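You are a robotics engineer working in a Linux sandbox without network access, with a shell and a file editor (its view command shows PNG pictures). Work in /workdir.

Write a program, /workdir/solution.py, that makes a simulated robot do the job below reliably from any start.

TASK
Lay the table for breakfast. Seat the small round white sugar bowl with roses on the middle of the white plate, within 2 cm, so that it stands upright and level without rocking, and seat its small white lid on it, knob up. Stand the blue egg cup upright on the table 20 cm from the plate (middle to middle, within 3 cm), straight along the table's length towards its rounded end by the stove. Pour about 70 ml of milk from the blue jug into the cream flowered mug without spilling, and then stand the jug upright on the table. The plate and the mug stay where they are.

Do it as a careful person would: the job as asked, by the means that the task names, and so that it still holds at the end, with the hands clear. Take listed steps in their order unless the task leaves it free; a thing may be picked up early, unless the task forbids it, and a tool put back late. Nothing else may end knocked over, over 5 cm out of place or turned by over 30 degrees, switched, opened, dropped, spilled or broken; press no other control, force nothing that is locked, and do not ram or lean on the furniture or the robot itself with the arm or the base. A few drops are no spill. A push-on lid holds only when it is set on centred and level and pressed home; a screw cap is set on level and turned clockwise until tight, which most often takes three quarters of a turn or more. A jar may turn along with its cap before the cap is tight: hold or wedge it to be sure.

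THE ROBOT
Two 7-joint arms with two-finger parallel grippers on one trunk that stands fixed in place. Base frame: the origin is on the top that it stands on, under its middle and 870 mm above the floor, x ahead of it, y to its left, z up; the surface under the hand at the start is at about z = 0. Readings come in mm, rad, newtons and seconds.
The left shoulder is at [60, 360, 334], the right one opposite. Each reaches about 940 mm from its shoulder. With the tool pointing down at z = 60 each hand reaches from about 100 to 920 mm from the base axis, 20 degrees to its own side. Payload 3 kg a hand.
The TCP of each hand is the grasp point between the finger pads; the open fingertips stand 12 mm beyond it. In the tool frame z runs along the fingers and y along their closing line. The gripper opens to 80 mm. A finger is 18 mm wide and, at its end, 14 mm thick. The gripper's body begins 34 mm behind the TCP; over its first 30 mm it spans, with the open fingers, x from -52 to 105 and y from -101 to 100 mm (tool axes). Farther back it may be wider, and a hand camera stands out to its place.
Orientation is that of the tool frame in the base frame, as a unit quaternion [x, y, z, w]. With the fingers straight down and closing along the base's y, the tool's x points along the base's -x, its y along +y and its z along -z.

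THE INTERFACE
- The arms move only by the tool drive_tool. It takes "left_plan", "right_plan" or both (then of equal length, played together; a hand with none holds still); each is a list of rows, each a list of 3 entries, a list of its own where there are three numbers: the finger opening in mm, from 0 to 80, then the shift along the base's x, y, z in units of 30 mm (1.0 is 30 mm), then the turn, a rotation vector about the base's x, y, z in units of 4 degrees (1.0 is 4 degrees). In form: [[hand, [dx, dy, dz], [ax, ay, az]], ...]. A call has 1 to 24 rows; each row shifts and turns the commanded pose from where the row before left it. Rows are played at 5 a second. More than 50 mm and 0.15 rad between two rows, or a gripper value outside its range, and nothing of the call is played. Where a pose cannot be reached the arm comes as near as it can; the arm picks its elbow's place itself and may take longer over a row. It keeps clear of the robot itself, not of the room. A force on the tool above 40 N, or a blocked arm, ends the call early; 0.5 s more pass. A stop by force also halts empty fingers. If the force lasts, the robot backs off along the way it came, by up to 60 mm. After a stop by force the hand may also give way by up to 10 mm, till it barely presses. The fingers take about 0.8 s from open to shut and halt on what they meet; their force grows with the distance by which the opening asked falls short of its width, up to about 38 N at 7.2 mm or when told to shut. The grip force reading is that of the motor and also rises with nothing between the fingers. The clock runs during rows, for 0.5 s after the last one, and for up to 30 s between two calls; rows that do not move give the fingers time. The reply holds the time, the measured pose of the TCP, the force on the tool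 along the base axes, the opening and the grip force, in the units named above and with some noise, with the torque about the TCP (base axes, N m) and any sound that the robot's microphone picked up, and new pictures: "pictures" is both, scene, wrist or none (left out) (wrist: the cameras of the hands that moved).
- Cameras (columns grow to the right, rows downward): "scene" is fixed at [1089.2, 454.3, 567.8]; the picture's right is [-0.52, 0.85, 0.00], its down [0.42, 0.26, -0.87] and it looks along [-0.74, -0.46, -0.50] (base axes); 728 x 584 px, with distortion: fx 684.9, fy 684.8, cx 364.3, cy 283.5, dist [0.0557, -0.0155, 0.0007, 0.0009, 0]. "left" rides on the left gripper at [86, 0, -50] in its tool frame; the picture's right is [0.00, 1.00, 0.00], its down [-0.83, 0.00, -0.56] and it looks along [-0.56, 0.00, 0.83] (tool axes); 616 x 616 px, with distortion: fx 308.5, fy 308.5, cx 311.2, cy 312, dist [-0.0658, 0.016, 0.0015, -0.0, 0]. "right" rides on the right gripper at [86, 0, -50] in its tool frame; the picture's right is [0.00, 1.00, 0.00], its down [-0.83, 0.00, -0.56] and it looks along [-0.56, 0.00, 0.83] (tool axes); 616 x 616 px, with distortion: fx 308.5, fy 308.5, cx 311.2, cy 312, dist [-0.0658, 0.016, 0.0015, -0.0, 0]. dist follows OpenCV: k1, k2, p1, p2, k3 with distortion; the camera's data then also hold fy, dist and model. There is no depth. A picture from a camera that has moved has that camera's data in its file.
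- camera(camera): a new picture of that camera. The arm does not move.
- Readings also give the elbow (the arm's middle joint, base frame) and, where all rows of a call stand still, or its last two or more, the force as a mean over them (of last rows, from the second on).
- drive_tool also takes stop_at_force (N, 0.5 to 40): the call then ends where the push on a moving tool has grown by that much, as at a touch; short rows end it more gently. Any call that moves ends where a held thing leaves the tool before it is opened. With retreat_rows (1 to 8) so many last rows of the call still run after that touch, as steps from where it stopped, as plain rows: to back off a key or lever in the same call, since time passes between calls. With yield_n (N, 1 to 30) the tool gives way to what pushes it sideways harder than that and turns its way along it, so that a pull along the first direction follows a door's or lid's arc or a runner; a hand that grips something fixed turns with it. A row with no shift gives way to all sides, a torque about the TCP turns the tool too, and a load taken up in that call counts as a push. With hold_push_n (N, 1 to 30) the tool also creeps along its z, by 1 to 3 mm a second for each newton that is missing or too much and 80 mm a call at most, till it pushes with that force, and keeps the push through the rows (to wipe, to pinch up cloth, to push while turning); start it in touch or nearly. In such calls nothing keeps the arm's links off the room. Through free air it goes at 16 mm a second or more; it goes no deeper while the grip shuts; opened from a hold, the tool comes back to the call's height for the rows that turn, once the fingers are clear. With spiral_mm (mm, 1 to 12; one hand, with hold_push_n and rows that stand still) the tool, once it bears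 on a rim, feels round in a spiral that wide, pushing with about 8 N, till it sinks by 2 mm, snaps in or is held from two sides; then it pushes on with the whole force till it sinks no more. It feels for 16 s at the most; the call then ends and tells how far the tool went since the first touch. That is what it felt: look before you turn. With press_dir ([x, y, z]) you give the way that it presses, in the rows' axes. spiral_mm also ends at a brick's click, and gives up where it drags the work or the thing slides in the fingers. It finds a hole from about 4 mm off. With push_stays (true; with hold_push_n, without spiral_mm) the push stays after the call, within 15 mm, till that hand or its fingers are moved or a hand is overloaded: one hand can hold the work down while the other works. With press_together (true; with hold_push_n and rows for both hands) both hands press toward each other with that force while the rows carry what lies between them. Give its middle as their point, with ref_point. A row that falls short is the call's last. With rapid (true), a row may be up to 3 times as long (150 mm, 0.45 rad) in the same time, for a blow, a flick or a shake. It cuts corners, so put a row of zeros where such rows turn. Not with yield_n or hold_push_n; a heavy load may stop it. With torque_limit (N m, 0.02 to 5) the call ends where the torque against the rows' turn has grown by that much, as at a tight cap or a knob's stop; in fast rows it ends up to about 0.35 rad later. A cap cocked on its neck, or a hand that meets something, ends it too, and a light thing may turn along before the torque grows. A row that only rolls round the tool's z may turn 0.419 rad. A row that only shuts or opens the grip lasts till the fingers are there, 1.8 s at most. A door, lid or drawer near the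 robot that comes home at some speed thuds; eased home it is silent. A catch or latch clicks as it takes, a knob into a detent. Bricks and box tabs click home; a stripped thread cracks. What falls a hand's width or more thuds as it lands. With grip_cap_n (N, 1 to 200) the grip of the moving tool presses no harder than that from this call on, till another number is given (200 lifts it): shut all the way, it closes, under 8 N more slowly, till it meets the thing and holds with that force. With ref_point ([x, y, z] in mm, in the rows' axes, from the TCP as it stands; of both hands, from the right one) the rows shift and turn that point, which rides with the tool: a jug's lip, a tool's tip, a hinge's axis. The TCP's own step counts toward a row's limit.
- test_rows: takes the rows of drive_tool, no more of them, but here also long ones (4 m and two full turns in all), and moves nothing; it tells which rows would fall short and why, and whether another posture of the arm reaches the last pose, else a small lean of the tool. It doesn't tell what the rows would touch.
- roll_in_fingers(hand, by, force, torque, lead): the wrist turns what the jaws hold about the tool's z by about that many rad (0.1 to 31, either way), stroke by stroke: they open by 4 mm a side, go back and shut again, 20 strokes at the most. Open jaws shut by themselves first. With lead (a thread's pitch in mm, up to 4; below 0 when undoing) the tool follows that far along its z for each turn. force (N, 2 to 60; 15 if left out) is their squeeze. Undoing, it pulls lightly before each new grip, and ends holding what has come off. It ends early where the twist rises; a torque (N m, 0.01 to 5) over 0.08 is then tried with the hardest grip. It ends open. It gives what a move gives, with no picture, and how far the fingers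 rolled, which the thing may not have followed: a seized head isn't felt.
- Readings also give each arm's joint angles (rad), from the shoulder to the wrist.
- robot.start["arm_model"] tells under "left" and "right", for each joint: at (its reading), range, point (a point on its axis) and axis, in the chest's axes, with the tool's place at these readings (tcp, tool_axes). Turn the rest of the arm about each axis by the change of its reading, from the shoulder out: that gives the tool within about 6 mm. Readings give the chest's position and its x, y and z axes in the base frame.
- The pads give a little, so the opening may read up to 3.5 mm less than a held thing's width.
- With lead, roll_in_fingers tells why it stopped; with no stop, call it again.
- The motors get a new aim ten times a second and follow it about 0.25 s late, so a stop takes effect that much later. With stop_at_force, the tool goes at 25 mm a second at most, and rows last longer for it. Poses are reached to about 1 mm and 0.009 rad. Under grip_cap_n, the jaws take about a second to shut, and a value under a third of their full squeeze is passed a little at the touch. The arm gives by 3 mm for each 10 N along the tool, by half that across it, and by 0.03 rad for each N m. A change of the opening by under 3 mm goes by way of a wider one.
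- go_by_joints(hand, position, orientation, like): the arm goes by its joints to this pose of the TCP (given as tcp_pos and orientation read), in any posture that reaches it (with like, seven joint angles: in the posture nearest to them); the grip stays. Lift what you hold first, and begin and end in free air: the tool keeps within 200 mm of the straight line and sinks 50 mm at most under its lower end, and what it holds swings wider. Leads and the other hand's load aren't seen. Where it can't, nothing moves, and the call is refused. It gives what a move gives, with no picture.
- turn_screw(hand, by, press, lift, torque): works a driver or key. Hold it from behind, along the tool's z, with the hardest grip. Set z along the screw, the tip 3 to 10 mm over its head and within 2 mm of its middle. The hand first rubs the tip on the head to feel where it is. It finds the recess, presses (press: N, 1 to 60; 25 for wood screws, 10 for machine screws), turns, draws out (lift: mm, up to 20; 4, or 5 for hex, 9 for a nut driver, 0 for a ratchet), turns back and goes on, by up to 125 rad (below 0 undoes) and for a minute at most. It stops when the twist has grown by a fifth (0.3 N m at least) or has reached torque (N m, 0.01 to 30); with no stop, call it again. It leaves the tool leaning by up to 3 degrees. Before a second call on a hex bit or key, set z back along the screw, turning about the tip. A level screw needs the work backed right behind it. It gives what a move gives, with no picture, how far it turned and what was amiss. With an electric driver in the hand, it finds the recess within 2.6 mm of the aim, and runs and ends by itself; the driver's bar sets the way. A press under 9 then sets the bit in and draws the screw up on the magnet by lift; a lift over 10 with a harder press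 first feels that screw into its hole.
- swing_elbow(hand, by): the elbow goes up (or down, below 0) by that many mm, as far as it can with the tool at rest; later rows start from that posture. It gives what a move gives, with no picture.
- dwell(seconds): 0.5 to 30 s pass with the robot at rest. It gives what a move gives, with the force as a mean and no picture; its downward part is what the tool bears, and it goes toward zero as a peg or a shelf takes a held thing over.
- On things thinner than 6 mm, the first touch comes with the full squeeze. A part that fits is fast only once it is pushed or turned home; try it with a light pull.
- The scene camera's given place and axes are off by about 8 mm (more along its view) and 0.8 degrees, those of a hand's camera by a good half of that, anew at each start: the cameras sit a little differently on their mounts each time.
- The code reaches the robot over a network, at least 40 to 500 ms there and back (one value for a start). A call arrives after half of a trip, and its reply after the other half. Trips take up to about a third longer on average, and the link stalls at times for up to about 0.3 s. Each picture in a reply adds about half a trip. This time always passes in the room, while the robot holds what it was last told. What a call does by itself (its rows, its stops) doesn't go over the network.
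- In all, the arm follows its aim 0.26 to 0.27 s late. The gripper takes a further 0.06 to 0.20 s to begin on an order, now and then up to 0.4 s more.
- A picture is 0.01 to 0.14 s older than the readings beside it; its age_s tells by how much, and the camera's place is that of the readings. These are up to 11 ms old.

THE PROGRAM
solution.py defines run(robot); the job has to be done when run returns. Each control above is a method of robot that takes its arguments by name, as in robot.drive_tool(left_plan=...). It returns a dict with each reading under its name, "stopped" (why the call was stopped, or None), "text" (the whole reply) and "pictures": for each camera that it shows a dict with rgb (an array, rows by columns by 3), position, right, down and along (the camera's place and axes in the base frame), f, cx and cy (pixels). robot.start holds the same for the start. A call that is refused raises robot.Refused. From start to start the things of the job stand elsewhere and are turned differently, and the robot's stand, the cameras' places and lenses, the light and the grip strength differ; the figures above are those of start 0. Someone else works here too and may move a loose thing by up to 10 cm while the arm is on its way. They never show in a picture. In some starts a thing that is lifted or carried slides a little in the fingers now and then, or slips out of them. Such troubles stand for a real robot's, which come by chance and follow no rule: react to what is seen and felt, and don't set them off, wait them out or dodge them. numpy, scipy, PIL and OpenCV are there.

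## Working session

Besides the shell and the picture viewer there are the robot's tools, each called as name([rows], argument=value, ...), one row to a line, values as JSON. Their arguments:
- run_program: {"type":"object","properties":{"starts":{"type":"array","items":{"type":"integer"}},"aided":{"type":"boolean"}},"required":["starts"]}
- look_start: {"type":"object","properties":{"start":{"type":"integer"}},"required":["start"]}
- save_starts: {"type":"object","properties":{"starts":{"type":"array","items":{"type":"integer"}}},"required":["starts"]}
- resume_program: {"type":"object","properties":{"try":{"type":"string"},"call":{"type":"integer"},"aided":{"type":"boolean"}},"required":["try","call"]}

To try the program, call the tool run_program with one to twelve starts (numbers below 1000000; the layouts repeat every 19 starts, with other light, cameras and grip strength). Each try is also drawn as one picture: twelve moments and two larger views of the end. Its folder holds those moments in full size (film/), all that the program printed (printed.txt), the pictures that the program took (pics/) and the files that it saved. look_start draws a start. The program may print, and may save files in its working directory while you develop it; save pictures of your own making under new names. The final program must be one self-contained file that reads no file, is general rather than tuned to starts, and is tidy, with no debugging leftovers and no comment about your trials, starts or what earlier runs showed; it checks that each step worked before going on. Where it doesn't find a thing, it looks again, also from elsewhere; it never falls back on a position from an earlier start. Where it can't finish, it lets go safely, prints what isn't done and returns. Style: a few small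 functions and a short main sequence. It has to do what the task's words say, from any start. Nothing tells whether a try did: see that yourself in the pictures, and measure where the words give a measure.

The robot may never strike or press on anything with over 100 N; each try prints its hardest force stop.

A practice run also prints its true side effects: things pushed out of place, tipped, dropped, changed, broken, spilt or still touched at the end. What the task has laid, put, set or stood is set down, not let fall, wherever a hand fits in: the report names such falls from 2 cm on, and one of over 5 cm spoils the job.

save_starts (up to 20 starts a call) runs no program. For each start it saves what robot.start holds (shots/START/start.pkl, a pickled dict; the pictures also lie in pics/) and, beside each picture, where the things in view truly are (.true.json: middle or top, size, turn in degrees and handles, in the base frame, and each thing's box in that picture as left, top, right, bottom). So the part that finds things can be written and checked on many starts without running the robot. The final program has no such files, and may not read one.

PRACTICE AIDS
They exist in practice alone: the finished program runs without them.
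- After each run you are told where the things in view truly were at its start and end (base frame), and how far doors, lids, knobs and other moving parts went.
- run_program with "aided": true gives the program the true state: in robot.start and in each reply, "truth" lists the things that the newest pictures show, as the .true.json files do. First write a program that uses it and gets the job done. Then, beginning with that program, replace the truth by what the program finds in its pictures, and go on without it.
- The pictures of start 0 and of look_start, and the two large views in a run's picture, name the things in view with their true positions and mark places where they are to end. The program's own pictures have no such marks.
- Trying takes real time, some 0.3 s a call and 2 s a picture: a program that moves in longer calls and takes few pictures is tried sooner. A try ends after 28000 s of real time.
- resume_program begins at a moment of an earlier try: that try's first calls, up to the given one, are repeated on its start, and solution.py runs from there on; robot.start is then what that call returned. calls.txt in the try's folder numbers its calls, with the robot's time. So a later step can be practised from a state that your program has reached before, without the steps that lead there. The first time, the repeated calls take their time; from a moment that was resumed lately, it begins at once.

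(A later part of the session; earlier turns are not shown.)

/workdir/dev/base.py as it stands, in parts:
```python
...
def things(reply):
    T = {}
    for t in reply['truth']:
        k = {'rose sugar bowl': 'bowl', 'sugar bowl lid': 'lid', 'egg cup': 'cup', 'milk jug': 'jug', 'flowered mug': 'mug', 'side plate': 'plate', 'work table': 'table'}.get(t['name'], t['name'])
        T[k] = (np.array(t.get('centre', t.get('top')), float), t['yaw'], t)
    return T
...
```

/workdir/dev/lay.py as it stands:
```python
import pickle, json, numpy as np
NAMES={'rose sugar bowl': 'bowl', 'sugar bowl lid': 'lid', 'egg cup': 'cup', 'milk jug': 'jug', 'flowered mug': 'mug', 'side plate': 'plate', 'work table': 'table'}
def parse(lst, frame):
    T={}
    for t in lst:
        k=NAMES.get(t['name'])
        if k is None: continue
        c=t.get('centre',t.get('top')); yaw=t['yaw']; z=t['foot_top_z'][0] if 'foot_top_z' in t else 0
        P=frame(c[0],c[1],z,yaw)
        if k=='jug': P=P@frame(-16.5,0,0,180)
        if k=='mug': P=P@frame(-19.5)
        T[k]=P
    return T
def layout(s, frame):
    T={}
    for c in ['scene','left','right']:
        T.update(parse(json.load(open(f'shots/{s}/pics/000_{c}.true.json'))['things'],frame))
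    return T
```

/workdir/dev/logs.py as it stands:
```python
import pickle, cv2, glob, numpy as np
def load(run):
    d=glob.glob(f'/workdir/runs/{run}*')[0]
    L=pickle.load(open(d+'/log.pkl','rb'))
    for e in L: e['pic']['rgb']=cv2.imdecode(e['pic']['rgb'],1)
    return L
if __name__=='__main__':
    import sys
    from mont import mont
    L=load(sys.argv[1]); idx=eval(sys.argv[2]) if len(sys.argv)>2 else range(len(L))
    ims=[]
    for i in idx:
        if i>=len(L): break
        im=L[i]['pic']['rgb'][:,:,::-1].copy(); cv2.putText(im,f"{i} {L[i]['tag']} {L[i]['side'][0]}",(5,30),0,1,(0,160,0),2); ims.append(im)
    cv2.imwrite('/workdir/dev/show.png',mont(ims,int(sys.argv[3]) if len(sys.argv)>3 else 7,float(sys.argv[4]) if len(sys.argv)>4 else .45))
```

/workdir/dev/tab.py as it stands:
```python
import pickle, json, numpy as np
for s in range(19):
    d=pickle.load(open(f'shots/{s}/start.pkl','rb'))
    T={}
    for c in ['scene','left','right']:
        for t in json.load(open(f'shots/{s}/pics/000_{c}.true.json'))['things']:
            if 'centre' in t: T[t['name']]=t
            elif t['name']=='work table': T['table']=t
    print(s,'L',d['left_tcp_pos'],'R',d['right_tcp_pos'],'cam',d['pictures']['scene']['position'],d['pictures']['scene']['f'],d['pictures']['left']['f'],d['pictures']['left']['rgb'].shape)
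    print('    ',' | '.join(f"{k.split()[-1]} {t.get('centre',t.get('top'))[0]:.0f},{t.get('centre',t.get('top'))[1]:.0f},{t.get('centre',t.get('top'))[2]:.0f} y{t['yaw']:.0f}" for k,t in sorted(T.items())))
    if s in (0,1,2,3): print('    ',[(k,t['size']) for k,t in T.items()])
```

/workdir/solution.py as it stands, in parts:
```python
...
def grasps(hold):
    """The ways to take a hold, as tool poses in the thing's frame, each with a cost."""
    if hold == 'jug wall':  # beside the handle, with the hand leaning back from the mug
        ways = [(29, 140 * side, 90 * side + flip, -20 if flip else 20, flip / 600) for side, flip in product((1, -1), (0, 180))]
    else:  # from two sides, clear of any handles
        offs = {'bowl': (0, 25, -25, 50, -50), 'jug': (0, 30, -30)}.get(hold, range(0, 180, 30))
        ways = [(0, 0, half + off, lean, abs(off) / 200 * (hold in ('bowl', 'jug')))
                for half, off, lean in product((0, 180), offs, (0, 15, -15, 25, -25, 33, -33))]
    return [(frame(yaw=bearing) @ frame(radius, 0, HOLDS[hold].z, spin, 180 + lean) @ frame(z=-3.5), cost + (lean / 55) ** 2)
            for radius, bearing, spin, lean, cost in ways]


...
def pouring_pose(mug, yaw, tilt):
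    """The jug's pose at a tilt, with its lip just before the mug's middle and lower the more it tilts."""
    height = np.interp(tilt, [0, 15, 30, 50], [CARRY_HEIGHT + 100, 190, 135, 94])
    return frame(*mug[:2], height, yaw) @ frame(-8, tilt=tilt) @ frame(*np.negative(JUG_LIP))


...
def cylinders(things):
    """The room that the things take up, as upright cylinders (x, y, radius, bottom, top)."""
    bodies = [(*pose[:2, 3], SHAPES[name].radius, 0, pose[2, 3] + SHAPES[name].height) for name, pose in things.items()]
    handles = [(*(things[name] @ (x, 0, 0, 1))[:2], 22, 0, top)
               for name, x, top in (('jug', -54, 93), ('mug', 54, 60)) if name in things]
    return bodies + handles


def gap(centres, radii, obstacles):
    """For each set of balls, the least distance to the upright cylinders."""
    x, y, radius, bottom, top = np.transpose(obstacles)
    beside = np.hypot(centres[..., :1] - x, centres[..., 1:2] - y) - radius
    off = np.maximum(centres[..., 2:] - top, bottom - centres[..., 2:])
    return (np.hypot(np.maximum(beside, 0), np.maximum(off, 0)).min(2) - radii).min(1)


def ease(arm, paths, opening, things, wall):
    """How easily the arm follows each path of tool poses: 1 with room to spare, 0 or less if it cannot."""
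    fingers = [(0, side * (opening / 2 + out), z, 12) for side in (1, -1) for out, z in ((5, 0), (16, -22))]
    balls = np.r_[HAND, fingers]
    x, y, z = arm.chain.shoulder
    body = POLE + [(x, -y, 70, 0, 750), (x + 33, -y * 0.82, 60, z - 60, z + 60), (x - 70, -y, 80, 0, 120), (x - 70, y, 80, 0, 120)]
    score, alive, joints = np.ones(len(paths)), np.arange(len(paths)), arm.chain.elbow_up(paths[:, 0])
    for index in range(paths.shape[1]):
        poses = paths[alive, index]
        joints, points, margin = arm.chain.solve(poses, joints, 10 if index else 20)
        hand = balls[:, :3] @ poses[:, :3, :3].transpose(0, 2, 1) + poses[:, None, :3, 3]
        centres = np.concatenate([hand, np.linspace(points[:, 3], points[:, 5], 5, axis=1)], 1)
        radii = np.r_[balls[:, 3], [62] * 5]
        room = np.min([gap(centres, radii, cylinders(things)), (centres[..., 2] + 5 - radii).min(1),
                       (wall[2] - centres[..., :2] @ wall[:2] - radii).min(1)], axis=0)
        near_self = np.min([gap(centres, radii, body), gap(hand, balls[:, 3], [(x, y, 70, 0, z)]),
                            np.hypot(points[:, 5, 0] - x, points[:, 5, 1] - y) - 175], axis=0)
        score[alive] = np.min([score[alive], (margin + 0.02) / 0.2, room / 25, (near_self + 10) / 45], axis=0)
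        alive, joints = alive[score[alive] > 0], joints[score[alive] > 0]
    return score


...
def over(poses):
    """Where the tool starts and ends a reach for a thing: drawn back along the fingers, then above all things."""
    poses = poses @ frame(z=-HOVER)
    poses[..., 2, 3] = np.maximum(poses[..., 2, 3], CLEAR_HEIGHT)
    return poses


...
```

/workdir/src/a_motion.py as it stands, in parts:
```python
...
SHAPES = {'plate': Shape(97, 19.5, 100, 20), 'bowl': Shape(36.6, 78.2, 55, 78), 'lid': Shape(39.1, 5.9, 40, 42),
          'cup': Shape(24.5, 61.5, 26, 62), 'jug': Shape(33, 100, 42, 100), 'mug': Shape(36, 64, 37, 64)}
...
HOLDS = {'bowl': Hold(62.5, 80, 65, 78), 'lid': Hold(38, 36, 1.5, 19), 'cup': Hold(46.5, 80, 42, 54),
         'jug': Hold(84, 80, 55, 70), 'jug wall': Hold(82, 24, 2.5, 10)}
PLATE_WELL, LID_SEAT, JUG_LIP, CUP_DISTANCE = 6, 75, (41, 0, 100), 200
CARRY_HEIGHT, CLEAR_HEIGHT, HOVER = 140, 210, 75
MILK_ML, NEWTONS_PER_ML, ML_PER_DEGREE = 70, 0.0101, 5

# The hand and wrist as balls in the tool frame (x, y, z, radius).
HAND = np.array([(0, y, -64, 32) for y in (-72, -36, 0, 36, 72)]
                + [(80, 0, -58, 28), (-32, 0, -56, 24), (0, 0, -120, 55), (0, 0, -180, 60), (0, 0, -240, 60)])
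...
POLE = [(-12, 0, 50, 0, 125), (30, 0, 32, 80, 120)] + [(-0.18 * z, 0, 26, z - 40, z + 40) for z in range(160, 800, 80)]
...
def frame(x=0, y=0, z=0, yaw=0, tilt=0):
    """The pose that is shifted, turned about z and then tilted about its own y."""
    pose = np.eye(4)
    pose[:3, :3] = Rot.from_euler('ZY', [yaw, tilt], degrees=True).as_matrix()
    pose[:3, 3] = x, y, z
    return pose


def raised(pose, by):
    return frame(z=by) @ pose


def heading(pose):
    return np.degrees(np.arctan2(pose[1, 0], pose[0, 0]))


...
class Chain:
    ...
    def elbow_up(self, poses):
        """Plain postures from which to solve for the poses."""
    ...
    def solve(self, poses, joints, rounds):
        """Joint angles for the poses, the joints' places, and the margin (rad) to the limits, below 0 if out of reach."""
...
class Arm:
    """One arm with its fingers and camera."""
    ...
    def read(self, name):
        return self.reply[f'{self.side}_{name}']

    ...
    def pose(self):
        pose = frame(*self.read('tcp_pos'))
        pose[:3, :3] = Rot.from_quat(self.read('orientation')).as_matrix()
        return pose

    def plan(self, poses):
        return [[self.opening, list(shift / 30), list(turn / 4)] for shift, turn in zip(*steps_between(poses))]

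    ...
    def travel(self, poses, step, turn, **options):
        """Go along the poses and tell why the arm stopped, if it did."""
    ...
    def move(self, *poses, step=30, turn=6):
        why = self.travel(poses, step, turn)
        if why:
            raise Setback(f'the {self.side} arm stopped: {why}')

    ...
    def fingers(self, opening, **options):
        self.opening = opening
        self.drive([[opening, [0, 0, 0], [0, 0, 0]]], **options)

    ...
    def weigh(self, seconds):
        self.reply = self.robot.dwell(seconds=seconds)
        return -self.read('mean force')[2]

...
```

```bash
cd /workdir; for s in 36 25 33 21 23; do echo == $s; cat runs/021_start$s/printed.txt | cut -c1-220; done
```

```text
== 36
bowl put_route t 15.9 25.9 options 29 -> None
Setback: no arm can take the bowl there
bowl put_route t 44.2 53.9 options 29 -> None
Setback: no arm can take the bowl there
bowl put_route t 72.1 81.9 options 29 -> None
Setback: no arm can take the bowl there
bowl put_route t 100.7 110.5 options 29 -> None
Setback: no arm can take the bowl there
bowl put_route t 129.4 139.1 options 29 -> None
Setback: no arm can take the bowl there
bowl put_route t 159.2 169.6 options 29 -> None
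Setback: no arm can take the bowl there
Not done
== 25
bowl put_route t 28.1 20.1 options 26 -> #0 left score 0.26 lean 33 spin 180 turn 0 bend 0 goal [478. -44.   6.]
   grip 74.9 18.9 [-0.5, 0.2, -0.7] None
   held bowl in tool [12.5 -0.1 22.4] tilt 0 yaw 180 w 74.8 z 81
   held bowl in tool [13.1  0.3 23.2] tilt 4 yaw 180 w 74.9 z 204
   held bowl in tool [13.6 -0.7 22.9] tilt 5 yaw 180 w 74.9 z 108
   contact bowl 0.8
lid put_route t 62.8 66.6 options 104 -> #0 right score 1.00 lean 0 spin 180 turn 0 bend 0 goal [478. -45.  81.]
   grip 0.0 3.4 [-0.6, 0.8, -0.4] None
Setback: the fingers did not close on the lid as they should
lid put_route t 108.4 98.1 options 129 -> #0 left score 1.00 lean 0 spin -120 turn 0 bend 0 goal [478. -45.  81.]
   grip 15.3 19.0 [0.1, -0.5, -1.0] None
   held lid in tool [ 0.4 -0.7 21.2] tilt 0 yaw 120 w 15.3 z 56
   held lid in tool [ 0.5  0.  22.1] tilt 0 yaw 120 w 15.3 z 197
   held lid in tool [ 0.3  0.3 21.7] tilt 0 yaw 120 w 15.3 z 157
   contact lid 0.7
cup put_route t 141.6 98.1 options 84 -> #0 left score 1.00 lean 0 spin -0 turn 0 bend 0 goal [478. 156.   0.]
   grip 48.5 19.9 [0.5, -0.4, 0.3] None
   held cup in tool [-0.4 -0.3 18.6] tilt 0 yaw 359 w 48.5 z 66
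   held cup in tool [-0.3  0.1 18. ] tilt 0 yaw 359 w 48.5 z 191
   held cup in tool [-0.  -0.3 18.1] tilt 0 yaw 359 w 48.5 z 84
   contact cup -0.9
jug pour_route t 166.9 98.1 options 0 -> None
jug put_route t 173.5 176.1 options 55 -> #0 right score 1.00 lean 0 spin 180 turn 0 bend 0 goal [240  80   0]
   grip 61.0 19.4 [-1.0, -0.7, 1.3] None
   held jug in tool [15.4 -0.5 36.8] tilt 1 yaw 0 w 61.0 z 104
   held jug in tool [15.1 -0.6 36.6] tilt 1 yaw 0 w 61.0 z 226
   held jug in tool [15.7  0.  37.6] tilt 1 yaw 0 w 61.0 z 124
   contact jug -0.3
jug pour_route t 173.5 203.8 options 0 -> None
Setback: no arm can pour from the jug
jug pour_route t 216.3 225.1 options 0 -> None
jug put_route t 216.3 232.0 options 58 -> #0 right score 1.00 lean 0 spin 180 turn 0 bend 0 goal [240  80   0]
   grip 61.1 19.3 [0.5, 0.3, 1.2] None
   held jug in tool [16.5  0.5 37.1] tilt 0 yaw 0 w 61.1 z 102
   held jug in tool [16.7  0.6 37.9] tilt 1 yaw 0 w 61.1 z 228
   held jug in tool [16.4  0.2 37.5] tilt 1 yaw 0 w 61.1 z 122
   contact jug -0.1
jug pour_route t 216.3 253.8 options 0 -> None
Setback: no arm can pour from the jug
jug pour_route t 266.8 274.4 options 0 -> None
jug put_route t 266.8 281.6 options 58 -> #0 right score 1.00 lean 0 spin 180 turn 0 bend 0 goal [240  80   0]
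   grip 61.1 19.8 [-0.5, -0.7, 0.0] None
   held jug in tool [16.5 -0.1 36.8] tilt 1 yaw 0 w 61.1 z 103
   held jug in tool [16.6 -0.5 37.1] tilt 1 yaw 0 w 61.1 z 227
   held jug in tool [16.3 -0.4 37.7] tilt 1 yaw 0 w 61.1 z 124
   contact jug -0.2
jug pour_route t 266.8 303.2 options 0 -> None
Setback: no arm can pour from the jug
jug pour_route t 316.2 325.2 options 0 -> None
jug put_route t 316.2 332.3 options 58 -> #0 right score 1.00 lean 0 spin 180 turn 0 bend 0 goal [240  80   0]
   grip 60.8 19.6 [-0.5, 0.0, -0.2] None
   held jug in tool [17.4 -0.6 37.5] tilt 1 yaw 359 w 60.8 z 102
   held jug in tool [17.2  0.3 37.2] tilt 0 yaw 0 w 60.8 z 228
   held jug in tool [16.7 -0.3 36.6] tilt 0 yaw 0 w 60.8 z 122
   contact jug -0.3
jug pour_route t 316.2 354.4 options 0 -> None
Setback: no arm can pour from the jug
jug pour_route t 367.7 376.2 options 0 -> None
jug put_route t 367.7 384.0 options 58 -> #0 right score 1.00 lean 0 spin 180 turn 0 bend 0 goal [240  80   0]
   grip 61.0 19.5 [-0.2, 0.2, 0.3] None
   held jug in tool [16.7  0.4 36.8] tilt 0 yaw 0 w 61.0 z 102
   held jug in tool [16.3  0.7 37.4] tilt 0 yaw 0 w 61.0 z 227
   held jug in tool [16.4 -0.  37.7] tilt 0 yaw 0 w 61.0 z 123
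   contact jug -0.1
jug pour_route t 367.7 407.0 options 0 -> None
Setback: no arm can pour from the jug
Not done
== 33
bowl put_route t 26.2 19.5 options 70 -> #0 left score 1.00 lean 0 spin 180 turn 0 bend 0 goal [177. -27.   6.]
   grip 72.4 20.2 [-0.6, 1.4, -0.3] None
   held bowl in tool [-0.1 -0.5 27.5] tilt 0 yaw 180 w 72.4 z 80
   held bowl in tool [-0.1  0.2 28. ] tilt 0 yaw 181 w 72.4 z 207
   held bowl in tool [-0.4  0.7 27.9] tilt 0 yaw 180 w 72.4 z 107
   contact bowl 1.6
lid put_route t 55.6 19.5 options 102 -> #0 left score 1.00 lean 0 spin 180 turn 0 bend 0 goal [178. -27.  81.]
   grip 3.4 21.2 [-0.4, -0.6, 0.3] None
   held lid in tool [ 0.2  0.4 20.7] tilt 0 yaw 180 w 3.4 z 57
   held lid in tool [ 0.5 -0.5 20.7] tilt 0 yaw 180 w 3.4 z 198
   held lid in tool [ 0.   0.5 20.5] tilt 0 yaw 180 w 3.4 z 156
   contact lid -0.2
cup put_route t 86.0 19.5 options 83 -> #0 left score 0.60 lean 33 spin -90 turn 0 bend 0 goal [ 177. -227.    0.]
   grip 48.6 20.4 [-0.1, -0.4, -0.5] None
   held cup in tool [ 8.3  0.2 15.9] tilt 0 yaw 90 w 48.6 z 64
   held cup in tool [ 7.8 -0.2 15.9] tilt 1 yaw 90 w 48.6 z 191
   held cup in tool [ 7.5  0.2 15.6] tilt 1 yaw 90 w 48.6 z 83
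   contact cup -1.0
jug pour_route t 110.4 19.5 options 0 -> None
jug put_route t 117.5 122.5 options 7 -> #6 right score -0.35 lean 33 spin -150 turn 45 bend 0 goal [400   0   0]
   grip 60.8 19.7 [1.4, -1.9, 0.1] None
   held jug in tool [30.4  9.2 24.5] tilt 0 yaw 331 w 60.7 z 102
   held jug in tool [30.7  9.9 24.1] tilt 2 yaw 330 w 60.9 z 227
   held jug in tool [30.7  9.5 23.6] tilt 1 yaw 330 w 60.4 z 122
   contact jug 0.3
jug pour_route t 157.0 154.1 options 8 -> #0 left score 0.87 lean 20 spin 50 turn 0 bend 0 goal [380. 198.   0.]
   grip 6.5 29.2 [0.5, -0.4, -0.3] None
   held jug in tool [-22.   13.3  29.4] tilt 1 yaw 129 w 6.1 z 101
   held jug in tool [-21.9  12.6  29.6] tilt 0 yaw 129 w 6.1 z 224
   held jug in tool [-21.2  13.6  29.8] tilt 36 yaw 134 w 6.1 z 149
   tilt 40.0 -9.9
   tilt 44.0 0.0
   tilt 48.0 1.0
   tilt 52.0 -12.9
   tilt 56.0 4.0
   tilt 60.0 2.0
   tilt 64.0 15.8
   tilt 68.0 62.4
   tilt 69.1 54.5
   tilt 71.2 72.3
   after 66.33663366336633 full 3.58
   contact jug wall 0.4
The table is laid.
== 21
bowl put_route t 14.7 25.2 options 24 -> #0 right score 0.37 lean 33 spin 180 turn 135 bend 0 goal [ 275. -380.    6.]
Setback: the bowl is not where it was
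bowl put_route t 40.0 51.8 options 25 -> #0 right score 0.42 lean 33 spin -0 turn -45 bend 0 goal [ 275. -380.    6.]
   grip 74.7 23.3 [-0.1, 0.6, 0.2] None
   held bowl in tool [-12.5   0.2  23.9] tilt 0 yaw 0 w 74.7 z 81
   held bowl in tool [-12.9   0.1  23.8] tilt 0 yaw 0 w 74.7 z 205
   held bowl in tool [-12.5   0.2  24.2] tilt 1 yaw 359 w 74.7 z 107
   contact bowl 0.8
lid put_route t 40.0 79.0 options 37 -> #0 right score 0.40 lean 33 spin 150 turn 0 bend 0 goal [ 274. -380.   81.]
   grip 8.8 23.2 [0.5, 0.6, 1.4] None
   held lid in tool [-7.   0.5 21.7] tilt 1 yaw 180 w 3.5 z 56
   held lid in tool [-6.7  0.4 20.7] tilt 0 yaw 180 w 3.5 z 196
   held lid in tool [-7.5  0.4 21.4] tilt 1 yaw 180 w 3.5 z 158
   contact lid 4.1
cup put_route t 40.0 106.9 options 69 -> #0 right score 0.93 lean 15 spin 180 turn 0 bend 0 goal [ 275. -580.    0.]
   grip 48.3 22.9 [0.8, 0.5, -0.7] None
   held cup in tool [-3.7 -0.3 18.2] tilt 1 yaw 180 w 48.3 z 64
   held cup in tool [-4.1  0.8 17.9] tilt 1 yaw 180 w 48.3 z 189
   held cup in tool [-3.8  0.6 18. ] tilt 0 yaw 180 w 48.3 z 85
   contact cup -0.1
jug pour_route t 138.9 135.1 options 1 -> #0 left score 0.36 lean 20 spin 50 turn -60 bend 0 goal [442. -77.   0.]
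   grip 6.0 22.7 [-1.6, 0.0, 0.3] None
   held jug in tool [-21.5  12.   30.9] tilt 2 yaw 129 w 6.0 z 100
   held jug in tool [-21.4  12.4  30.8] tilt 2 yaw 129 w 6.0 z 224
   held jug in tool [-22.   12.3  31.4] tilt 37 yaw 133 w 6.0 z 148
   tilt 40.0 -3.0
   tilt 44.0 -2.0
   tilt 48.0 -5.0
   tilt 52.0 -11.9
   tilt 56.0 4.0
   tilt 60.0 0.0
   tilt 64.0 20.8
   tilt 68.0 35.6
   tilt 72.0 69.3
   after 69.30693069306929 full 3.55
   contact jug wall 1.9
The table is laid.
== 23
bowl put_route t 14.6 28.2 options 73 -> #0 right score 0.97 lean 0 spin -0 turn 45 bend 0 goal [290. 301.   6.]
   grip 72.8 23.6 [0.8, 0.1, 0.2] None
   held bowl in tool [ 0.4 -0.4 27.4] tilt 0 yaw 0 w 72.8 z 79
   held bowl in tool [ 0.5  0.  27.7] tilt 0 yaw 0 w 72.8 z 206
   held bowl in tool [ 0.3 -0.1 27.5] tilt 0 yaw 1 w 72.8 z 108
   contact bowl 1.4
lid put_route t 14.6 64.5 options 119 -> #1 right score 1.00 lean 0 spin -60 turn 0 bend 0 goal [289. 302.  81.]
   grip 14.8 24.2 [-0.1, 0.1, 1.7] None
   held lid in tool [ 1.4 -0.  20.7] tilt 1 yaw 59 w 14.8 z 56
   held lid in tool [ 1.1  0.4 20.9] tilt 1 yaw 60 w 14.8 z 198
   held lid in tool [ 0.4 -0.9 20.6] tilt 1 yaw 59 w 14.8 z 157
   contact lid 0.2
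cup put_route t 14.6 100.5 options 137 -> #0 right score 1.00 lean 0 spin 180 turn 0 bend 0 goal [290. 101.   0.]
   grip 48.0 24.1 [0.3, 0.0, -0.3] None
   held cup in tool [-1.5  0.2 18.3] tilt 0 yaw 180 w 48.0 z 65
   held cup in tool [-1.7 -0.5 18.1] tilt 0 yaw 180 w 48.0 z 190
   held cup in tool [-1.3  0.1 17.7] tilt 1 yaw 180 w 48.0 z 85
   contact cup -0.8
jug pour_route t 14.6 127.4 options 0 -> None
jug put_route t 137.0 133.6 options 8 -> #0 left score 0.11 lean 33 spin 30 turn 0 bend 130 goal [440  80   0]
   grip 60.5 23.7 [0.1, -0.6, 3.6] None
   held jug in tool [-31.5  -9.1  23.4] tilt 0 yaw 149 w 60.5 z 103
   held jug in tool [-31.8  -8.8  23.7] tilt 0 yaw 149 w 60.5 z 226
   held jug in tool [-31.1  -8.9  23.4] tilt 1 yaw 149 w 60.5 z 122
   contact jug -0.0
jug pour_route t 171.8 133.6 options 4 -> #0 left score 0.87 lean 20 spin 50 turn 0 bend 0 goal [427. 619.   0.]
   grip 6.4 23.5 [0.1, -0.4, 1.3] None
   held jug in tool [-20.8  12.1  29.6] tilt 1 yaw 127 w 6.3 z 101
   held jug in tool [-20.8  11.7  29.1] tilt 0 yaw 128 w 6.3 z 225
   held jug in tool [-21.4  12.6  29.6] tilt 36 yaw 131 w 6.3 z 147
   tilt 40.0 -7.9
   tilt 44.0 1.0
   tilt 48.0 -11.9
   tilt 52.0 6.9
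   tilt 56.0 5.0
   tilt 60.0 -1.0
   tilt 64.0 19.8
   tilt 68.0 34.7
   tilt 72.0 71.3
   after 74.25742574257426 full 3.6
   contact jug wall 0.1
The table is laid.
```

```bash
cd /workdir
cat > dev/e7.py <<'E'
def run(robot):
    arm=Arm.__new__(Arm); arm.robot,arm.side,arm.reply,arm.opening=robot,'left',robot.start,24
    arm.reply=robot.dwell(seconds=0.5)
    arm.fingers(0,grip_cap_n=200)
    print(arm.read('width'),arm.read('grasp_force'))
    def show():
        r=robot.camera(camera='left'); t=[t for t in r['truth'] if t['name']=='milk jug']
        if t: print('in tool',np.round((np.linalg.inv(arm.pose)@np.r_[t[0]['centre'],1])[:3],1),'tilt',t[0]['tilt'],t[0]['centre'],arm.read('width'),arm.read('contact_force'),arm.read('ft_torque'))
        return r
    r=show(); p=arm.pose
    print([(t['name'],t.get('centre')) for t in r['truth']])
    arm.move(raised(p,15),step=8); show()
    print(arm.travel([raised(p,140),frame(0,-60,140)@p],20,5)); show()
    arm.weigh(3); show()
E
cat src/a_motion.py dev/e7.py > solution.py; python - <<'E'
import sys; sys.path.insert(0,'dev')
from logs import load
L=load('021_start29')
for i in (30,31):
    print(L[i]['tag'],[(t['name'],t.get('centre'),t.get('yaw')) for t in L[i]['pic']['truth']], L[i]['pose'].round(2))
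E
```

```text
jug [('rose sugar bowl', [290.0, 53.0, 45.0], -147.0), ('side plate', None, -180.0), ('sugar bowl lid', [291.0, 53.0, 102.0], -101.0), ('egg cup', [291.0, -145.0, 31.0], -52.0), ('work table', None, -180.0), ('milk jug', [439.0, 403.0, 50.0], 100.0), ('flowered mug', [553.0, 142.0, 32.0], -36.0), ('side plate', [291.0, 54.0, 10.0], -180.0)] [[-6.100e-01 -7.600e-01 -2.200e-01  4.368e+02]
 [-7.200e-01  6.400e-01 -2.600e-01  4.249e+02]
 [ 3.400e-01 -0.000e+00 -9.400e-01  1.555e+02]
 [ 0.000e+00  0.000e+00  0.000e+00  1.000e+00]]
held jug wall [('rose sugar bowl', [290.0, 53.0, 45.0], -147.0), ('side plate', None, -180.0), ('sugar bowl lid', [291.0, 53.0, 102.0], -101.0), ('egg cup', [291.0, -145.0, 31.0], -52.0), ('work table', None, -180.0), ('milk jug', [437.0, 406.0, 65.0], 99.0), ('flowered mug', [553.0, 142.0, 32.0], -36.0), ('side plate', [291.0, 54.0, 10.0], -180.0)] [[-6.100e-01 -7.600e-01 -2.200e-01  4.200e+02]
 [-7.100e-01  6.500e-01 -2.700e-01  4.069e+02]
 [ 3.500e-01 -0.000e+00 -9.400e-01  1.001e+02]
 [ 0.000e+00  0.000e+00  0.000e+00  1.000e+00]]
```

resume_program(try="021_start29", call=105, aided=true)

```text
start 29: the program ran to its end; ended at 188 s after 9 calls; force stops 0; side effects: none; picture: runs/022_start29/film.png
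truly, at the start (base frame, mm): rose sugar bowl middle [93.0, -196.0, 39.0], turned -142.0 degrees; side plate top [291.0, 54.0, 6.0], turned -180.0 degrees; sugar bowl lid middle [386.0, -328.0, 21.0], turned -105.0 degrees; egg cup middle [542.0, -71.0, 31.0], turned -52.0 degrees; work table top [250.0, 110.0, 0.0], turned -180.0 degrees; milk jug middle [439.0, 403.0, 50.0], turned 100.0 degrees; flowered mug middle [553.0, 142.0, 32.0], turned -36.0 degrees
truly, at the end (base frame, mm): rose sugar bowl middle [290.0, 53.0, 45.0], turned -145.0 degrees; side plate top [291.0, 54.0, 6.0], turned -180.0 degrees; sugar bowl lid middle [291.0, 53.0, 102.0], turned -107.0 degrees; egg cup middle [291.0, -145.0, 31.0], turned -52.0 degrees; work table top [250.0, 110.0, 0.0], turned -180.0 degrees; milk jug middle [411.0, 416.0, 50.0], turned 101.0 degrees; flowered mug middle [553.0, 142.0, 32.0], turned -36.0 degrees; side plate middle [291.0, 54.0, 10.0], turned -180.0 degrees
6.5 22.8
in tool [-22.1 -13.9  29.3] tilt 0 [437.0, 404.0, 50.0] 6.5 [0.2, -0.7, -0.3] [-0.06, -0.05, -0.03]
[('rose sugar bowl', [290.0, 53.0, 45.0]), ('side plate', None), ('sugar bowl lid', [291.0, 53.0, 102.0]), ('egg cup', [291.0, -145.0, 31.0]), ('work table', None), ('milk jug', [437.0, 404.0, 50.0]), ('flowered mug', [553.0, 142.0, 32.0]), ('side plate', [291.0, 54.0, 10.0])]
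in tool [-22.4 -13.3  29.9] tilt 0 [437.0, 406.0, 64.0] 6.5 [-0.1, 0.1, -3.4] [0.03, 0.06, -0.01]
stopped in row 11 (left hand): the held thing left the tool; the commanded pose is now the measured one
in tool [-77.9  25.8 159.2] tilt 0 [411.0, 416.0, 50.0] 0.2 [-0.1, -0.8, 0.7] [-0.01, 0.0, 0.01]
in tool [-77.6  25.4 159.2] tilt 0 [411.0, 416.0, 50.0] 0.2 [-0.3, 0.7, -0.4] [0.01, -0.02, 0.04]
```

```bash
cd /workdir
cp -r src src_v1
cat > src/b_plan.py <<'E'
def grasps(hold):
    """The ways to take a hold, as tool poses in the thing's frame, each with a cost."""
    if hold == 'jug wall':  # beside the handle, with the hand leaning back from the mug
        ways = [(29, 140 * side, 90 * side + flip, -lean if flip else lean, flip / 600)
                for side, flip, lean in product((1, -1), (0, 180), (20, 30))]
    else:  # from two sides, clear of any handles
        offs = {'bowl': (0, 25, -25, 50, -50), 'jug': (0, 30, -30)}.get(hold, range(0, 180, 30))
        ways = [(0, 0, half + off, lean, abs(off) / 200 * (hold in ('bowl', 'jug')))
                for half, off, lean in product((0, 180), offs, (0, 15, -15, 25, -25, 33, -33))]
    return [(frame(yaw=bearing) @ frame(radius, 0, HOLDS[hold].z, spin, 180 + lean) @ frame(z=-3.5), cost + (lean / 55) ** 2)
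            for radius, bearing, spin, lean, cost in ways]


def cylinders(things, but=None):
    """The room that the things take up, as upright cylinders (x, y, radius, bottom, top)."""
    bodies = [(name, *pose[:2, 3], SHAPES[name].radius, 0, pose[2, 3] + SHAPES[name].height) for name, pose in things.items()]
    handles = [(name, *(things[name] @ (x, 0, 0, 1))[:2], 22, 0, top) for name, x, top in (('jug', -54, 93), ('mug', 54, 60))]
    return [body for name, *body in bodies + handles if name != but]


def gap(centres, radii, obstacles):
    """For each set of balls, the least distance to the upright cylinders."""
    x, y, radius, bottom, top = np.transpose(obstacles)
    beside = np.hypot(centres[..., :1] - x, centres[..., 1:2] - y) - radius
    off = np.maximum(centres[..., 2:] - top, bottom - centres[..., 2:])
    return (np.hypot(np.maximum(beside, 0), np.maximum(off, 0)).min(2) - radii).min(1)


def carries(start, end, turn, obstacles):
    """Ways for a thing from the start to over the end, with their costs: straight or bent away from the robot,
    and either just above what stands near the way or high enough for the hand to pass over it all."""
    for bend in (0, 130):
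        shares = np.linspace(0, 1, 25)
        points = np.linspace(start[:2, 3], end[:2], len(shares)) + np.outer(np.sin(np.pi * shares), (bend, 0))
        low = LIFT + max([0] + [top for x, y, radius, _, top in obstacles if np.hypot(*(points - (x, y)).T).min() < radius + 90])
        for height in {low, max(low, CARRY_HEIGHT)}:
            way = [frame(*point, height, heading(start) + turn * share) for point, share in zip(points[::4], shares[::4])]
            yield [start, *way], abs(turn) / 1500 + bend / 2000 + height / 700


def put_routes(start, goal, obstacles, turns=(0, 60, -60, 120, -120, 180, -180)):
    return [(way + [frame(*goal, heading(way[-1]))], cost) for turn in turns for way, cost in carries(start, goal, turn, obstacles)]


def pouring_pose(mug, yaw, tilt):
    """The jug's pose at a tilt, with its lip just before the mug's middle and lower the more it tilts."""
    height = np.interp(tilt, [0, 15, 30, 50, 58], [195, 178, 138, 101, 94])
    return frame(*mug[:2], height, yaw) @ frame(-8, tilt=tilt) @ frame(*np.negative(JUG_LIP))


def pour_routes(start, mug, obstacles, turns=range(-180, 181, 15)):
    routes = []
    for turn in turns:
        tilts = np.array([pouring_pose(mug, heading(start) + turn, tilt) for tilt in (0, 30, 50, 65, 78)])
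        if gap(placed(JUG, tilts), JUG[:, 3], obstacles).min() > 6:
            routes += [(way + list(tilts[1:]), cost) for way, cost in carries(start, tilts[0, :3, 3], turn, obstacles)]
    return routes


def placed(balls, poses):
    return balls[:, :3] @ poses[:, :3, :3].transpose(0, 2, 1) + poses[:, None, :3, 3]


def ease(arm, paths, opening, obstacles, wall):
    """How easily the arm follows each path of tool poses: 1 with room to spare, 0 or less if it cannot."""
    fingers = [(0, side * (opening / 2 + out), z, 12) for side in (1, -1) for out, z in ((5, 0), (16, -22))]
    balls = np.r_[HAND, fingers]
    x, y, z = arm.chain.shoulder
    body = POLE + [(x, -y, 70, 0, 750), (x + 33, -y * 0.82, 60, z - 60, z + 60), (x - 70, -y, 80, 0, 120), (x - 70, y, 80, 0, 120)]
    score, alive, joints = np.ones(len(paths)), np.arange(len(paths)), arm.chain.elbow_up(paths[:, 0])
    for index in range(paths.shape[1]):
        joints, points, margin = arm.chain.solve(paths[alive, index], joints, 8 if index else 20)
        hand = placed(balls, paths[alive, index])
        centres = np.concatenate([hand, np.linspace(points[:, 3], points[:, 5], 5, axis=1)], 1)
        radii = np.r_[balls[:, 3], [62] * 5]
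        room = np.min([gap(centres, radii, obstacles), (centres[..., 2] + 5 - radii).min(1),
                       (wall[2] - centres[..., :2] @ wall[:2] - radii).min(1)], axis=0)
        near_self = np.min([gap(centres, radii, body), gap(hand, balls[:, 3], [(x, y, 70, 0, z)]),
                            np.hypot(points[:, 5, 0] - x, points[:, 5, 1] - y) - 175], axis=0)
        score[alive] = np.min([score[alive], (margin + 0.02) / 0.2, room / 25, (near_self + 10) / 45], axis=0)
        alive, joints = alive[score[alive] > 0], joints[score[alive] > 0]
    return score


def over(poses):
    """Where the tool starts and ends a reach for a thing: drawn back along the fingers, then above all things."""
    poses = poses @ frame(z=-HOVER)
    poses[..., 2, 3] = np.maximum(poses[..., 2, 3], CLEAR_HEIGHT)
    return poses


Plan = namedtuple('Plan', 'score arm hold grasp route')


def plans(arms, hold, routes, obstacles, wall):
    """For each arm and grasp the easiest of the routes, the best first."""
    if not routes:
        return []
    routes, costs = (np.array(part) for part in zip(*routes))
    holds, found = grasps(hold), []
    paths = np.concatenate([routes @ grasp for grasp, _ in holds])
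    paths = np.concatenate([over(paths[:, :1]), paths], axis=1)
    for arm in arms:
        scores = ease(arm, paths, HOLDS[hold].opening, obstacles, wall).reshape(len(holds), len(routes))
        scores = np.where(scores > 0, scores - costs, -np.inf)
        found += [Plan(row.max() - cost, arm, hold, grasp, routes[row.argmax()])
                  for row, (grasp, cost) in zip(scores, holds) if np.isfinite(row.max())]
    return sorted(found, key=lambda plan: -plan.score)


E
python - <<'E'
import re
p='/workdir/src/a_motion.py'; s=open(p).read()
s=s.replace("CARRY_HEIGHT, CLEAR_HEIGHT, HOVER = 140, 210, 75","LIFT, CARRY_HEIGHT, CLEAR_HEIGHT, HOVER = 30, 140, 210, 75")
s=s.replace("# The hand and wrist as balls in the tool frame (x, y, z, radius).\n","# The jug, and the hand with its wrist, as balls in their own frames (x, y, z, radius).\nJUG = np.array([(0, 0, 42, 38), (0, 0, 26, 34), (-48, 0, 60, 28)])\n")
open(p,'w').write(s)
E
cat > dev/plan_test.py <<'E'
import sys,time; sys.path.insert(0,'dev')
exec(open('src/a_motion.py').read()+open('src/b_plan.py').read())
from lay import *
class R: pass
TAB={11:110,16:-40}
def desc(P):
    z=P.grasp[:3,2]; return f"{P.arm.side[0]} lean{np.degrees(np.arccos(-z[2])):.0f} sp{heading(P.grasp):.0f} h{P.route[1,2,3]:.0f} {P.score:.2f}"
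def setup(s):
    r=R(); r.start=pickle.load(open(f'shots/{s}/start.pkl','rb'))
    arms=[Arm(r,'left'),Arm(r,'right')]
    T=layout(s,frame); tab=T.pop('table',None); ty=tab[1,3] if tab is not None else TAB[s]
    sg=1 if s in (6,8,15) else -1
    return arms,T,np.array([0,-sg,-sg*ty+600+130]),sg
if __name__=='__main__':
  for s in eval(sys.argv[1]):
    arms,T,wall,sg=setup(s)
    out=[]; t0=time.time()
    p=T['plate'][:3,3]
    for name,goal,pour in [('bowl',[p[0],p[1],6],0),('lid',[p[0],p[1],81],0),('cup',[p[0],p[1]+sg*200,0],0),('jug',T['mug'][:3,3],1)]:
        ob=cylinders(T,name)
        P=plans(arms,'jug wall' if pour else name,(pour_routes if pour else put_routes)(T[name],goal,ob),ob,wall) if pour or len(sys.argv)<3 else []
        out.append(f"{name} "+(desc(P[0])+f' ({len(P)})' if P else 'NONE'))
        if pour and (not P or P[0].score<.3):
            sp=[frame(x,y,0,yaw) for x in (300,450) for y in (-300,0,300) for yaw in range(0,360,15)]
            P=plans(arms,'jug wall',[r for q in sp for r in pour_routes(q,goal,ob,[0])],ob,wall); out.append('relayed '+(' ; '.join(desc(q)+f' {q.route[0,:2,3]} {heading(q.route[0]):.0f}' for q in P[:3]) if P else 'NONE'))
        if not pour: T[name]=frame(*goal)
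    print(s,' | '.join(out),round(time.time()-t0,1),flush=True)
E
(python dev/plan_test.py "range(0,19,2)" > /tmp/a.txt &  python dev/plan_test.py "range(1,19,2)" > /tmp/b.txt; wait); cat /tmp/a.txt /tmp/b.txt | sort -n; python dev/tab.py | grep -v '^[0-9]' | cut -c1-200 | grep -v '\[('
```

```text
0 bowl r lean25 sp180 h72 0.69 (43) | lid l lean0 sp180 h114 0.84 (102) | cup l lean0 sp180 h50 0.86 (144) | jug l lean20 sp50 h140 -0.09 (2) | relayed l lean20 sp50 h94 0.73 [300.   0.] 15 ; l lean20 sp-50 h94 0.73 [300.   0.] -165 ; l lean30 sp50 h94 0.57 [300.   0.] 15 13.8
1 bowl l lean15 sp180 h50 0.85 (34) | lid r lean0 sp-120 h114 0.84 (72) | cup l lean0 sp180 h50 0.93 (145) | jug r lean20 sp130 h94 0.36 (7) 9.1
2 bowl r lean33 sp180 h72 0.17 (25) | lid r lean33 sp150 h114 0.26 (37) | cup r lean15 sp-150 h50 0.85 (70) | jug l lean20 sp50 h94 0.46 (6) 8.2
3 bowl l lean15 sp-130 h50 0.60 (36) | lid l lean0 sp180 h114 0.84 (119) | cup l lean0 sp180 h50 0.86 (127) | jug r lean20 sp-50 h94 0.61 (12) 9.1
4 bowl r lean0 sp180 h50 0.93 (71) | lid r lean0 sp-120 h114 0.84 (119) | cup r lean0 sp180 h50 0.93 (137) | jug l lean30 sp50 h94 0.04 (4) | relayed l lean20 sp50 h94 0.73 [450. 300.] 60 ; l lean20 sp-50 h94 0.73 [ 450. -300.] -120 ; l lean30 sp50 h94 0.57 [450. 300.] 60 16.0
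5 bowl r lean15 sp-0 h72 0.82 (100) | lid r lean0 sp180 h114 0.84 (142) | cup l lean0 sp-30 h50 0.86 (127) | jug l lean30 sp50 h94 0.57 (4) 12.7
6 bowl l lean33 sp-25 h72 0.09 (26) | lid r lean0 sp180 h114 0.84 (104) | cup l lean0 sp-0 h153 0.78 (85) | jug NONE | relayed NONE 10.1
7 bowl l lean0 sp-0 h50 0.91 (48) | lid r lean15 sp180 h114 0.70 (59) | cup l lean0 sp-120 h30 0.91 (100) | jug r lean20 sp50 h94 0.72 (16) 8.4
8 bowl l lean0 sp180 h50 0.93 (65) | lid l lean0 sp60 h114 0.84 (117) | cup l lean0 sp180 h50 0.93 (124) | jug r lean30 sp-50 h94 0.51 (9) 9.0
9 bowl r lean33 sp180 h50 0.50 (22) | lid r lean33 sp60 h114 0.48 (39) | cup r lean15 sp-120 h50 0.71 (66) | jug l lean20 sp-50 h94 0.73 (13) 7.5
10 bowl l lean25 sp180 h50 0.60 (23) | lid l lean0 sp180 h114 0.84 (108) | cup l lean0 sp180 h30 0.96 (156) | jug l lean20 sp-50 h94 0.73 (8) 9.7
11 bowl r lean0 sp180 h50 0.93 (94) | lid r lean0 sp180 h114 0.84 (122) | cup r lean0 sp180 h30 0.96 (147) | jug l lean20 sp-50 h94 0.70 (4) 10.8
12 bowl r lean15 sp180 h72 0.82 (56) | lid r lean0 sp180 h114 0.77 (92) | cup l lean0 sp-150 h50 0.93 (139) | jug l lean30 sp-50 h94 -0.14 (2) | relayed l lean20 sp50 h94 0.73 [ 300. -300.] 105 ; l lean20 sp-50 h94 0.73 [ 300. -300.] 180 ; r lean20 sp50 h94 0.73 [300. 300.] 105 15.4
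13 bowl r lean25 sp-25 h50 0.53 (61) | lid r lean15 sp-150 h114 0.76 (104) | cup l lean0 sp-90 h50 0.93 (141) | jug l lean20 sp-50 h94 0.63 (5) 10.6
14 bowl l lean0 sp180 h72 0.90 (69) | lid l lean0 sp180 h114 0.84 (101) | cup l lean15 sp-60 h50 0.85 (97) | jug r lean20 sp-50 h94 -0.29 (2) | relayed l lean20 sp50 h94 0.73 [450.   0.] 45 ; l lean20 sp-50 h94 0.73 [ 300. -300.] -165 ; r lean20 sp50 h94 0.73 [ 450. -300.] -150 14.1
15 bowl l lean0 sp-0 h50 0.93 (58) | lid r lean0 sp180 h114 0.84 (90) | cup r lean0 sp180 h50 0.93 (118) | jug r lean20 sp-50 h94 0.65 (5) 9.8
16 bowl r lean15 sp-0 h92 0.73 (58) | lid r lean15 sp180 h114 0.70 (62) | cup l lean0 sp180 h30 0.96 (112) | jug r lean20 sp130 h94 0.39 (6) 8.2
17 bowl l lean0 sp180 h50 0.25 (29) | lid r lean0 sp180 h140 0.80 (136) | cup l lean15 sp-60 h50 0.85 (119) | jug l lean30 sp-50 h94 0.40 (6) 9.4
18 bowl l lean0 sp180 h50 0.93 (78) | lid r lean0 sp180 h114 0.84 (112) | cup l lean0 sp-150 h50 0.86 (141) | jug l lean20 sp50 h114 0.65 (10) 9.2
     cup 530,69,31 y0 | mug 514,369,32 y129 | jug 314,202,50 y-175 | bowl 330,-481,39 y155 | plate 332,-149,10 y-180 | lid 364,-340,21 y121 | table 250,-40,0 y-180
     cup 483,-162,31 y169 | mug 489,293,32 y120 | jug 254,195,50 y89 | bowl 232,-306,39 y140 | plate 337,-42,10 y-180 | lid 520,-391,21 y-92 | table 200,10,0 y-180
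     cup 525,-354,31 y-78 | mug 458,-88,32 y-35 | jug 74,-139,50 y-11 | bowl 214,-600,39 y-136 | lid 412,-590,21 y22 | table 250,-190,0 y-180
     cup 504,-55,31 y-120 | mug 336,225,32 y88 | jug 192,136,50 y38 | bowl 233,-294,39 y103 | plate 285,-118,10 y-180 | lid 426,-293,21 y-74 | table 250,60,0 y-180
     cup 524,195,31 y125 | mug 446,620,32 y4 | jug 52,616,50 y-8 | bowl 166,77,39 y-97 | plate 290,301,10 y180 | lid 523,45,21 y-100 | table 250,110,0 y180
     cup 440,152,31 y-1 | mug 555,400,32 y72 | jug 298,515,50 y-51 | bowl 403,-288,39 y-71 | lid 350,-141,21 y82 | table 250,60,0 y-180
     cup 335,-42,31 y170 | mug 256,-389,32 y-125 | jug 509,-324,50 y145 | bowl 244,457,39 y-124 | plate 478,-44,10 y0 | lid 407,341,21 y103 | table 250,-10,0 y0
     cup 522,-292,31 y102 | mug 416,74,32 y-48 | jug 322,239,50 y-25 | bowl 270,-344,39 y-22 | plate 285,-140,10 y-180 | lid 387,-477,21 y-176 | table 250,60,0 y-180
     cup 205,-40,31 y-111 | mug 305,-245,32 y161 | jug 311,-420,50 y16 | bowl 445,408,39 y-69 | plate 465,-78,10 y0 | lid 301,-60,21 y-100 | table 250,-110,0 y0
     cup 412,-76,31 y-78 | mug 549,-35,32 y113 | jug 176,63,50 y15 | bowl 230,-595,39 y16 | lid 549,-503,21 y122 | table 250,-190,0 y-180
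     cup 542,-71,31 y-52 | mug 553,142,32 y-36 | jug 439,403,50 y100 | bowl 93,-196,39 y-142 | lid 386,-328,21 y-105 | table 250,110,0 y-180
     cup 507,151,31 y-159 | mug 478,559,32 y-139 | jug 298,657,50 y-156 | bowl 277,82,39 y-40 | plate 321,367,10 y180 | lid 417,-224,21 y-3
     cup 434,-117,31 y83 | mug 486,105,32 y-151 | jug 283,427,50 y114 | bowl 503,-465,39 y173 | lid 517,-345,21 y71 | table 200,-40,0 y-180
     cup 343,76,31 y46 | mug 372,410,32 y-49 | jug 284,601,50 y105 | bowl 224,-146,39 y110 | lid 417,-189,21 y71 | table 250,60,0 y180
     cup 391,-74,31 y111 | mug 393,184,32 y-48 | jug 18,215,50 y-133 | bowl 339,-373,39 y-150 | lid 286,-237,21 y154 | table 200,-40,0 y180
     cup 256,135,31 y64 | mug 183,-5,32 y36 | jug 403,-385,50 y-6 | bowl 511,414,39 y88 | plate 408,2,10 y0 | lid 333,335,21 y107 | table 250,90,0 y0
     cup 464,-263,31 y-5 | mug 558,110,32 y68 | jug 199,193,50 y34 | bowl 366,-626,39 y-79 | plate 279,-115,10 y-180 | lid 348,-440,21 y164
     cup 436,90,31 y-141 | mug 471,387,32 y-55 | jug 254,499,50 y72 | bowl 25,-152,39 y-45 | lid 336,-136,21 y-163 | table 200,60,0 y180
     cup 485,103,31 y125 | mug 287,119,32 y131 | jug 358,431,50 y-34 | bowl 289,-272,39 y141 | plate 328,-68,10 y180 | lid 447,-340,21 y103 | table 250,10,0 y180
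```

```bash
cd /workdir; cat > dev/why.py <<'E'
import sys; sys.path.insert(0,'dev'); sys.argv=['x']
from plan_test import *
arms,T,wall,sg=setup(6); mug=T['mug'][:3,3]; ob=cylinders({k:T[k] for k in ('mug','jug')},'jug')
res=[]
for arm in arms:
  x,y,z=arm.chain.shoulder
  body = POLE + [(x, -y, 70, 0, 750), (x + 33, -y * 0.82, 60, z - 60, z + 60), (x - 70, -y, 80, 0, 120), (x - 70, y, 80, 0, 120)]
  for side,flip,lean in product((1,-1),(0,180),(10,20,30,40,50)):
    G=frame(yaw=140*side)@frame(29,0,82,90*side+flip,180+(-lean if flip else lean))@frame(z=-3.5)
    yaws=np.arange(0,360,10); M=[]; j=None
    for tilt in (0,30,50,65,76):
        P=np.array([pouring_pose(mug,yaw,tilt)@G for yaw in yaws])
        j,pts,m=arm.chain.solve(P,arm.chain.elbow_up(P) if j is None else j,30)
        hand=placed(HAND,P); c=np.concatenate([hand,np.linspace(pts[:,3],pts[:,5],5,axis=1)],1); r=np.r_[HAND[:,3],[62]*5]
        M.append([(m+.02)/.2,np.minimum(gap(c,r,ob),(c[...,2]+5-r).min(1))/25,(gap(c,r,body)+10)/45,(gap(hand,HAND[:,3],[(x,y,70,0,z)])+10)/45,(np.hypot(pts[:,5,0]-x,pts[:,5,1]-y)-165)/45])
    M=np.array(M).min(0); s=M.min(0)
    jg=[gap(placed(JUG,np.array([pouring_pose(mug,yaw,t) for t in (0,30,50,65,78)])),JUG[:,3],ob).min() for yaw in yaws]
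    for k in np.argsort(-s)[:2]: res.append((round(s[k],2),arm.side,side,flip,lean,yaws[k],M[:,k].round(2),round(jg[k])))
for r in sorted(res,key=lambda r:-r[0])[:24]: print(r)
print(heading(T['mug']),arms[1].chain.low,arms[1].chain.high)
E
python dev/why.py
```

```text
(np.float64(0.61), 'right', 1, 0, 50, np.int64(90), array([0.61, 2.  , 3.75, 2.07, 1.77]), 5)
(np.float64(0.61), 'right', 1, 180, 50, np.int64(90), array([0.61, 2.  , 4.29, 2.07, 1.77]), 5)
(np.float64(0.61), 'right', -1, 0, 50, np.int64(260), array([0.61, 2.  , 3.65, 2.09, 1.78]), 14)
(np.float64(0.58), 'right', 1, 180, 50, np.int64(100), array([0.58, 2.  , 4.23, 2.17, 1.74]), 11)
(np.float64(0.58), 'right', -1, 0, 50, np.int64(270), array([0.58, 2.  , 3.87, 2.  , 1.72]), 14)
(np.float64(0.57), 'right', 1, 0, 50, np.int64(100), array([0.57, 2.  , 3.53, 2.05, 1.73]), 11)
(np.float64(0.49), 'left', 1, 180, 50, np.int64(160), array([ 0.49,  2.  ,  1.  , 10.96,  9.3 ]), 14)
(np.float64(0.47), 'left', 1, 0, 50, np.int64(160), array([ 0.47,  2.  ,  1.  , 10.96,  9.37]), 14)
(np.float64(0.44), 'right', -1, 180, 50, np.int64(250), array([0.44, 2.  , 4.21, 2.2 , 1.78]), 14)
(np.float64(0.43), 'left', 1, 0, 50, np.int64(170), array([ 1.93,  2.  ,  0.43, 10.99,  9.43]), 14)
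(np.float64(0.43), 'left', 1, 180, 50, np.int64(170), array([ 1.91,  2.  ,  0.43, 10.99,  9.26]), 14)
(np.float64(0.43), 'right', -1, 180, 50, np.int64(240), array([0.43, 2.  , 4.15, 2.31, 1.5 ]), 14)
(np.float64(0.41), 'left', -1, 0, 50, np.int64(310), array([1.2 , 2.  , 0.41, 9.28, 7.94]), 14)
(np.float64(0.41), 'left', -1, 180, 50, np.int64(310), array([1.73, 2.  , 0.41, 9.28, 7.59]), 14)
(np.float64(0.25), 'right', 1, 0, 40, np.int64(80), array([0.25, 1.82, 3.62, 1.85, 1.17]), 0)
(np.float64(0.25), 'right', 1, 180, 40, np.int64(80), array([0.25, 1.82, 4.01, 1.85, 1.18]), 0)
(np.float64(0.25), 'right', -1, 0, 40, np.int64(270), array([0.25, 1.82, 3.53, 1.86, 1.23]), 14)
(np.float64(0.24), 'right', 1, 0, 40, np.int64(90), array([0.24, 1.82, 3.4 , 1.87, 1.23]), 5)
(np.float64(0.24), 'right', 1, 180, 40, np.int64(90), array([0.24, 1.82, 4.07, 1.89, 1.24]), 5)
(np.float64(0.24), 'right', -1, 0, 40, np.int64(260), array([0.24, 1.82, 3.3 , 1.85, 1.23]), 14)
(np.float64(0.17), 'right', -1, 180, 40, np.int64(250), array([0.17, 1.82, 3.96, 1.99, 1.15]), 14)
(np.float64(0.14), 'left', -1, 0, 50, np.int64(320), array([1.11, 2.  , 0.14, 9.2 , 7.71]), 14)
(np.float64(0.14), 'left', -1, 180, 50, np.int64(320), array([1.24, 2.  , 0.14, 9.2 , 7.44]), 14)
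(np.float64(0.11), 'left', 1, 0, 40, np.int64(160), array([ 0.54,  1.82,  0.11, 10.95,  9.49]), 14)
-125.00000000000001 [-2.86234 -1.72788 -2.86234  0.5     -2.86234 -0.57596 -3.64774] [2.86234 1.72788 2.86234 3.03687 2.86234 3.12414 2.07694]
```

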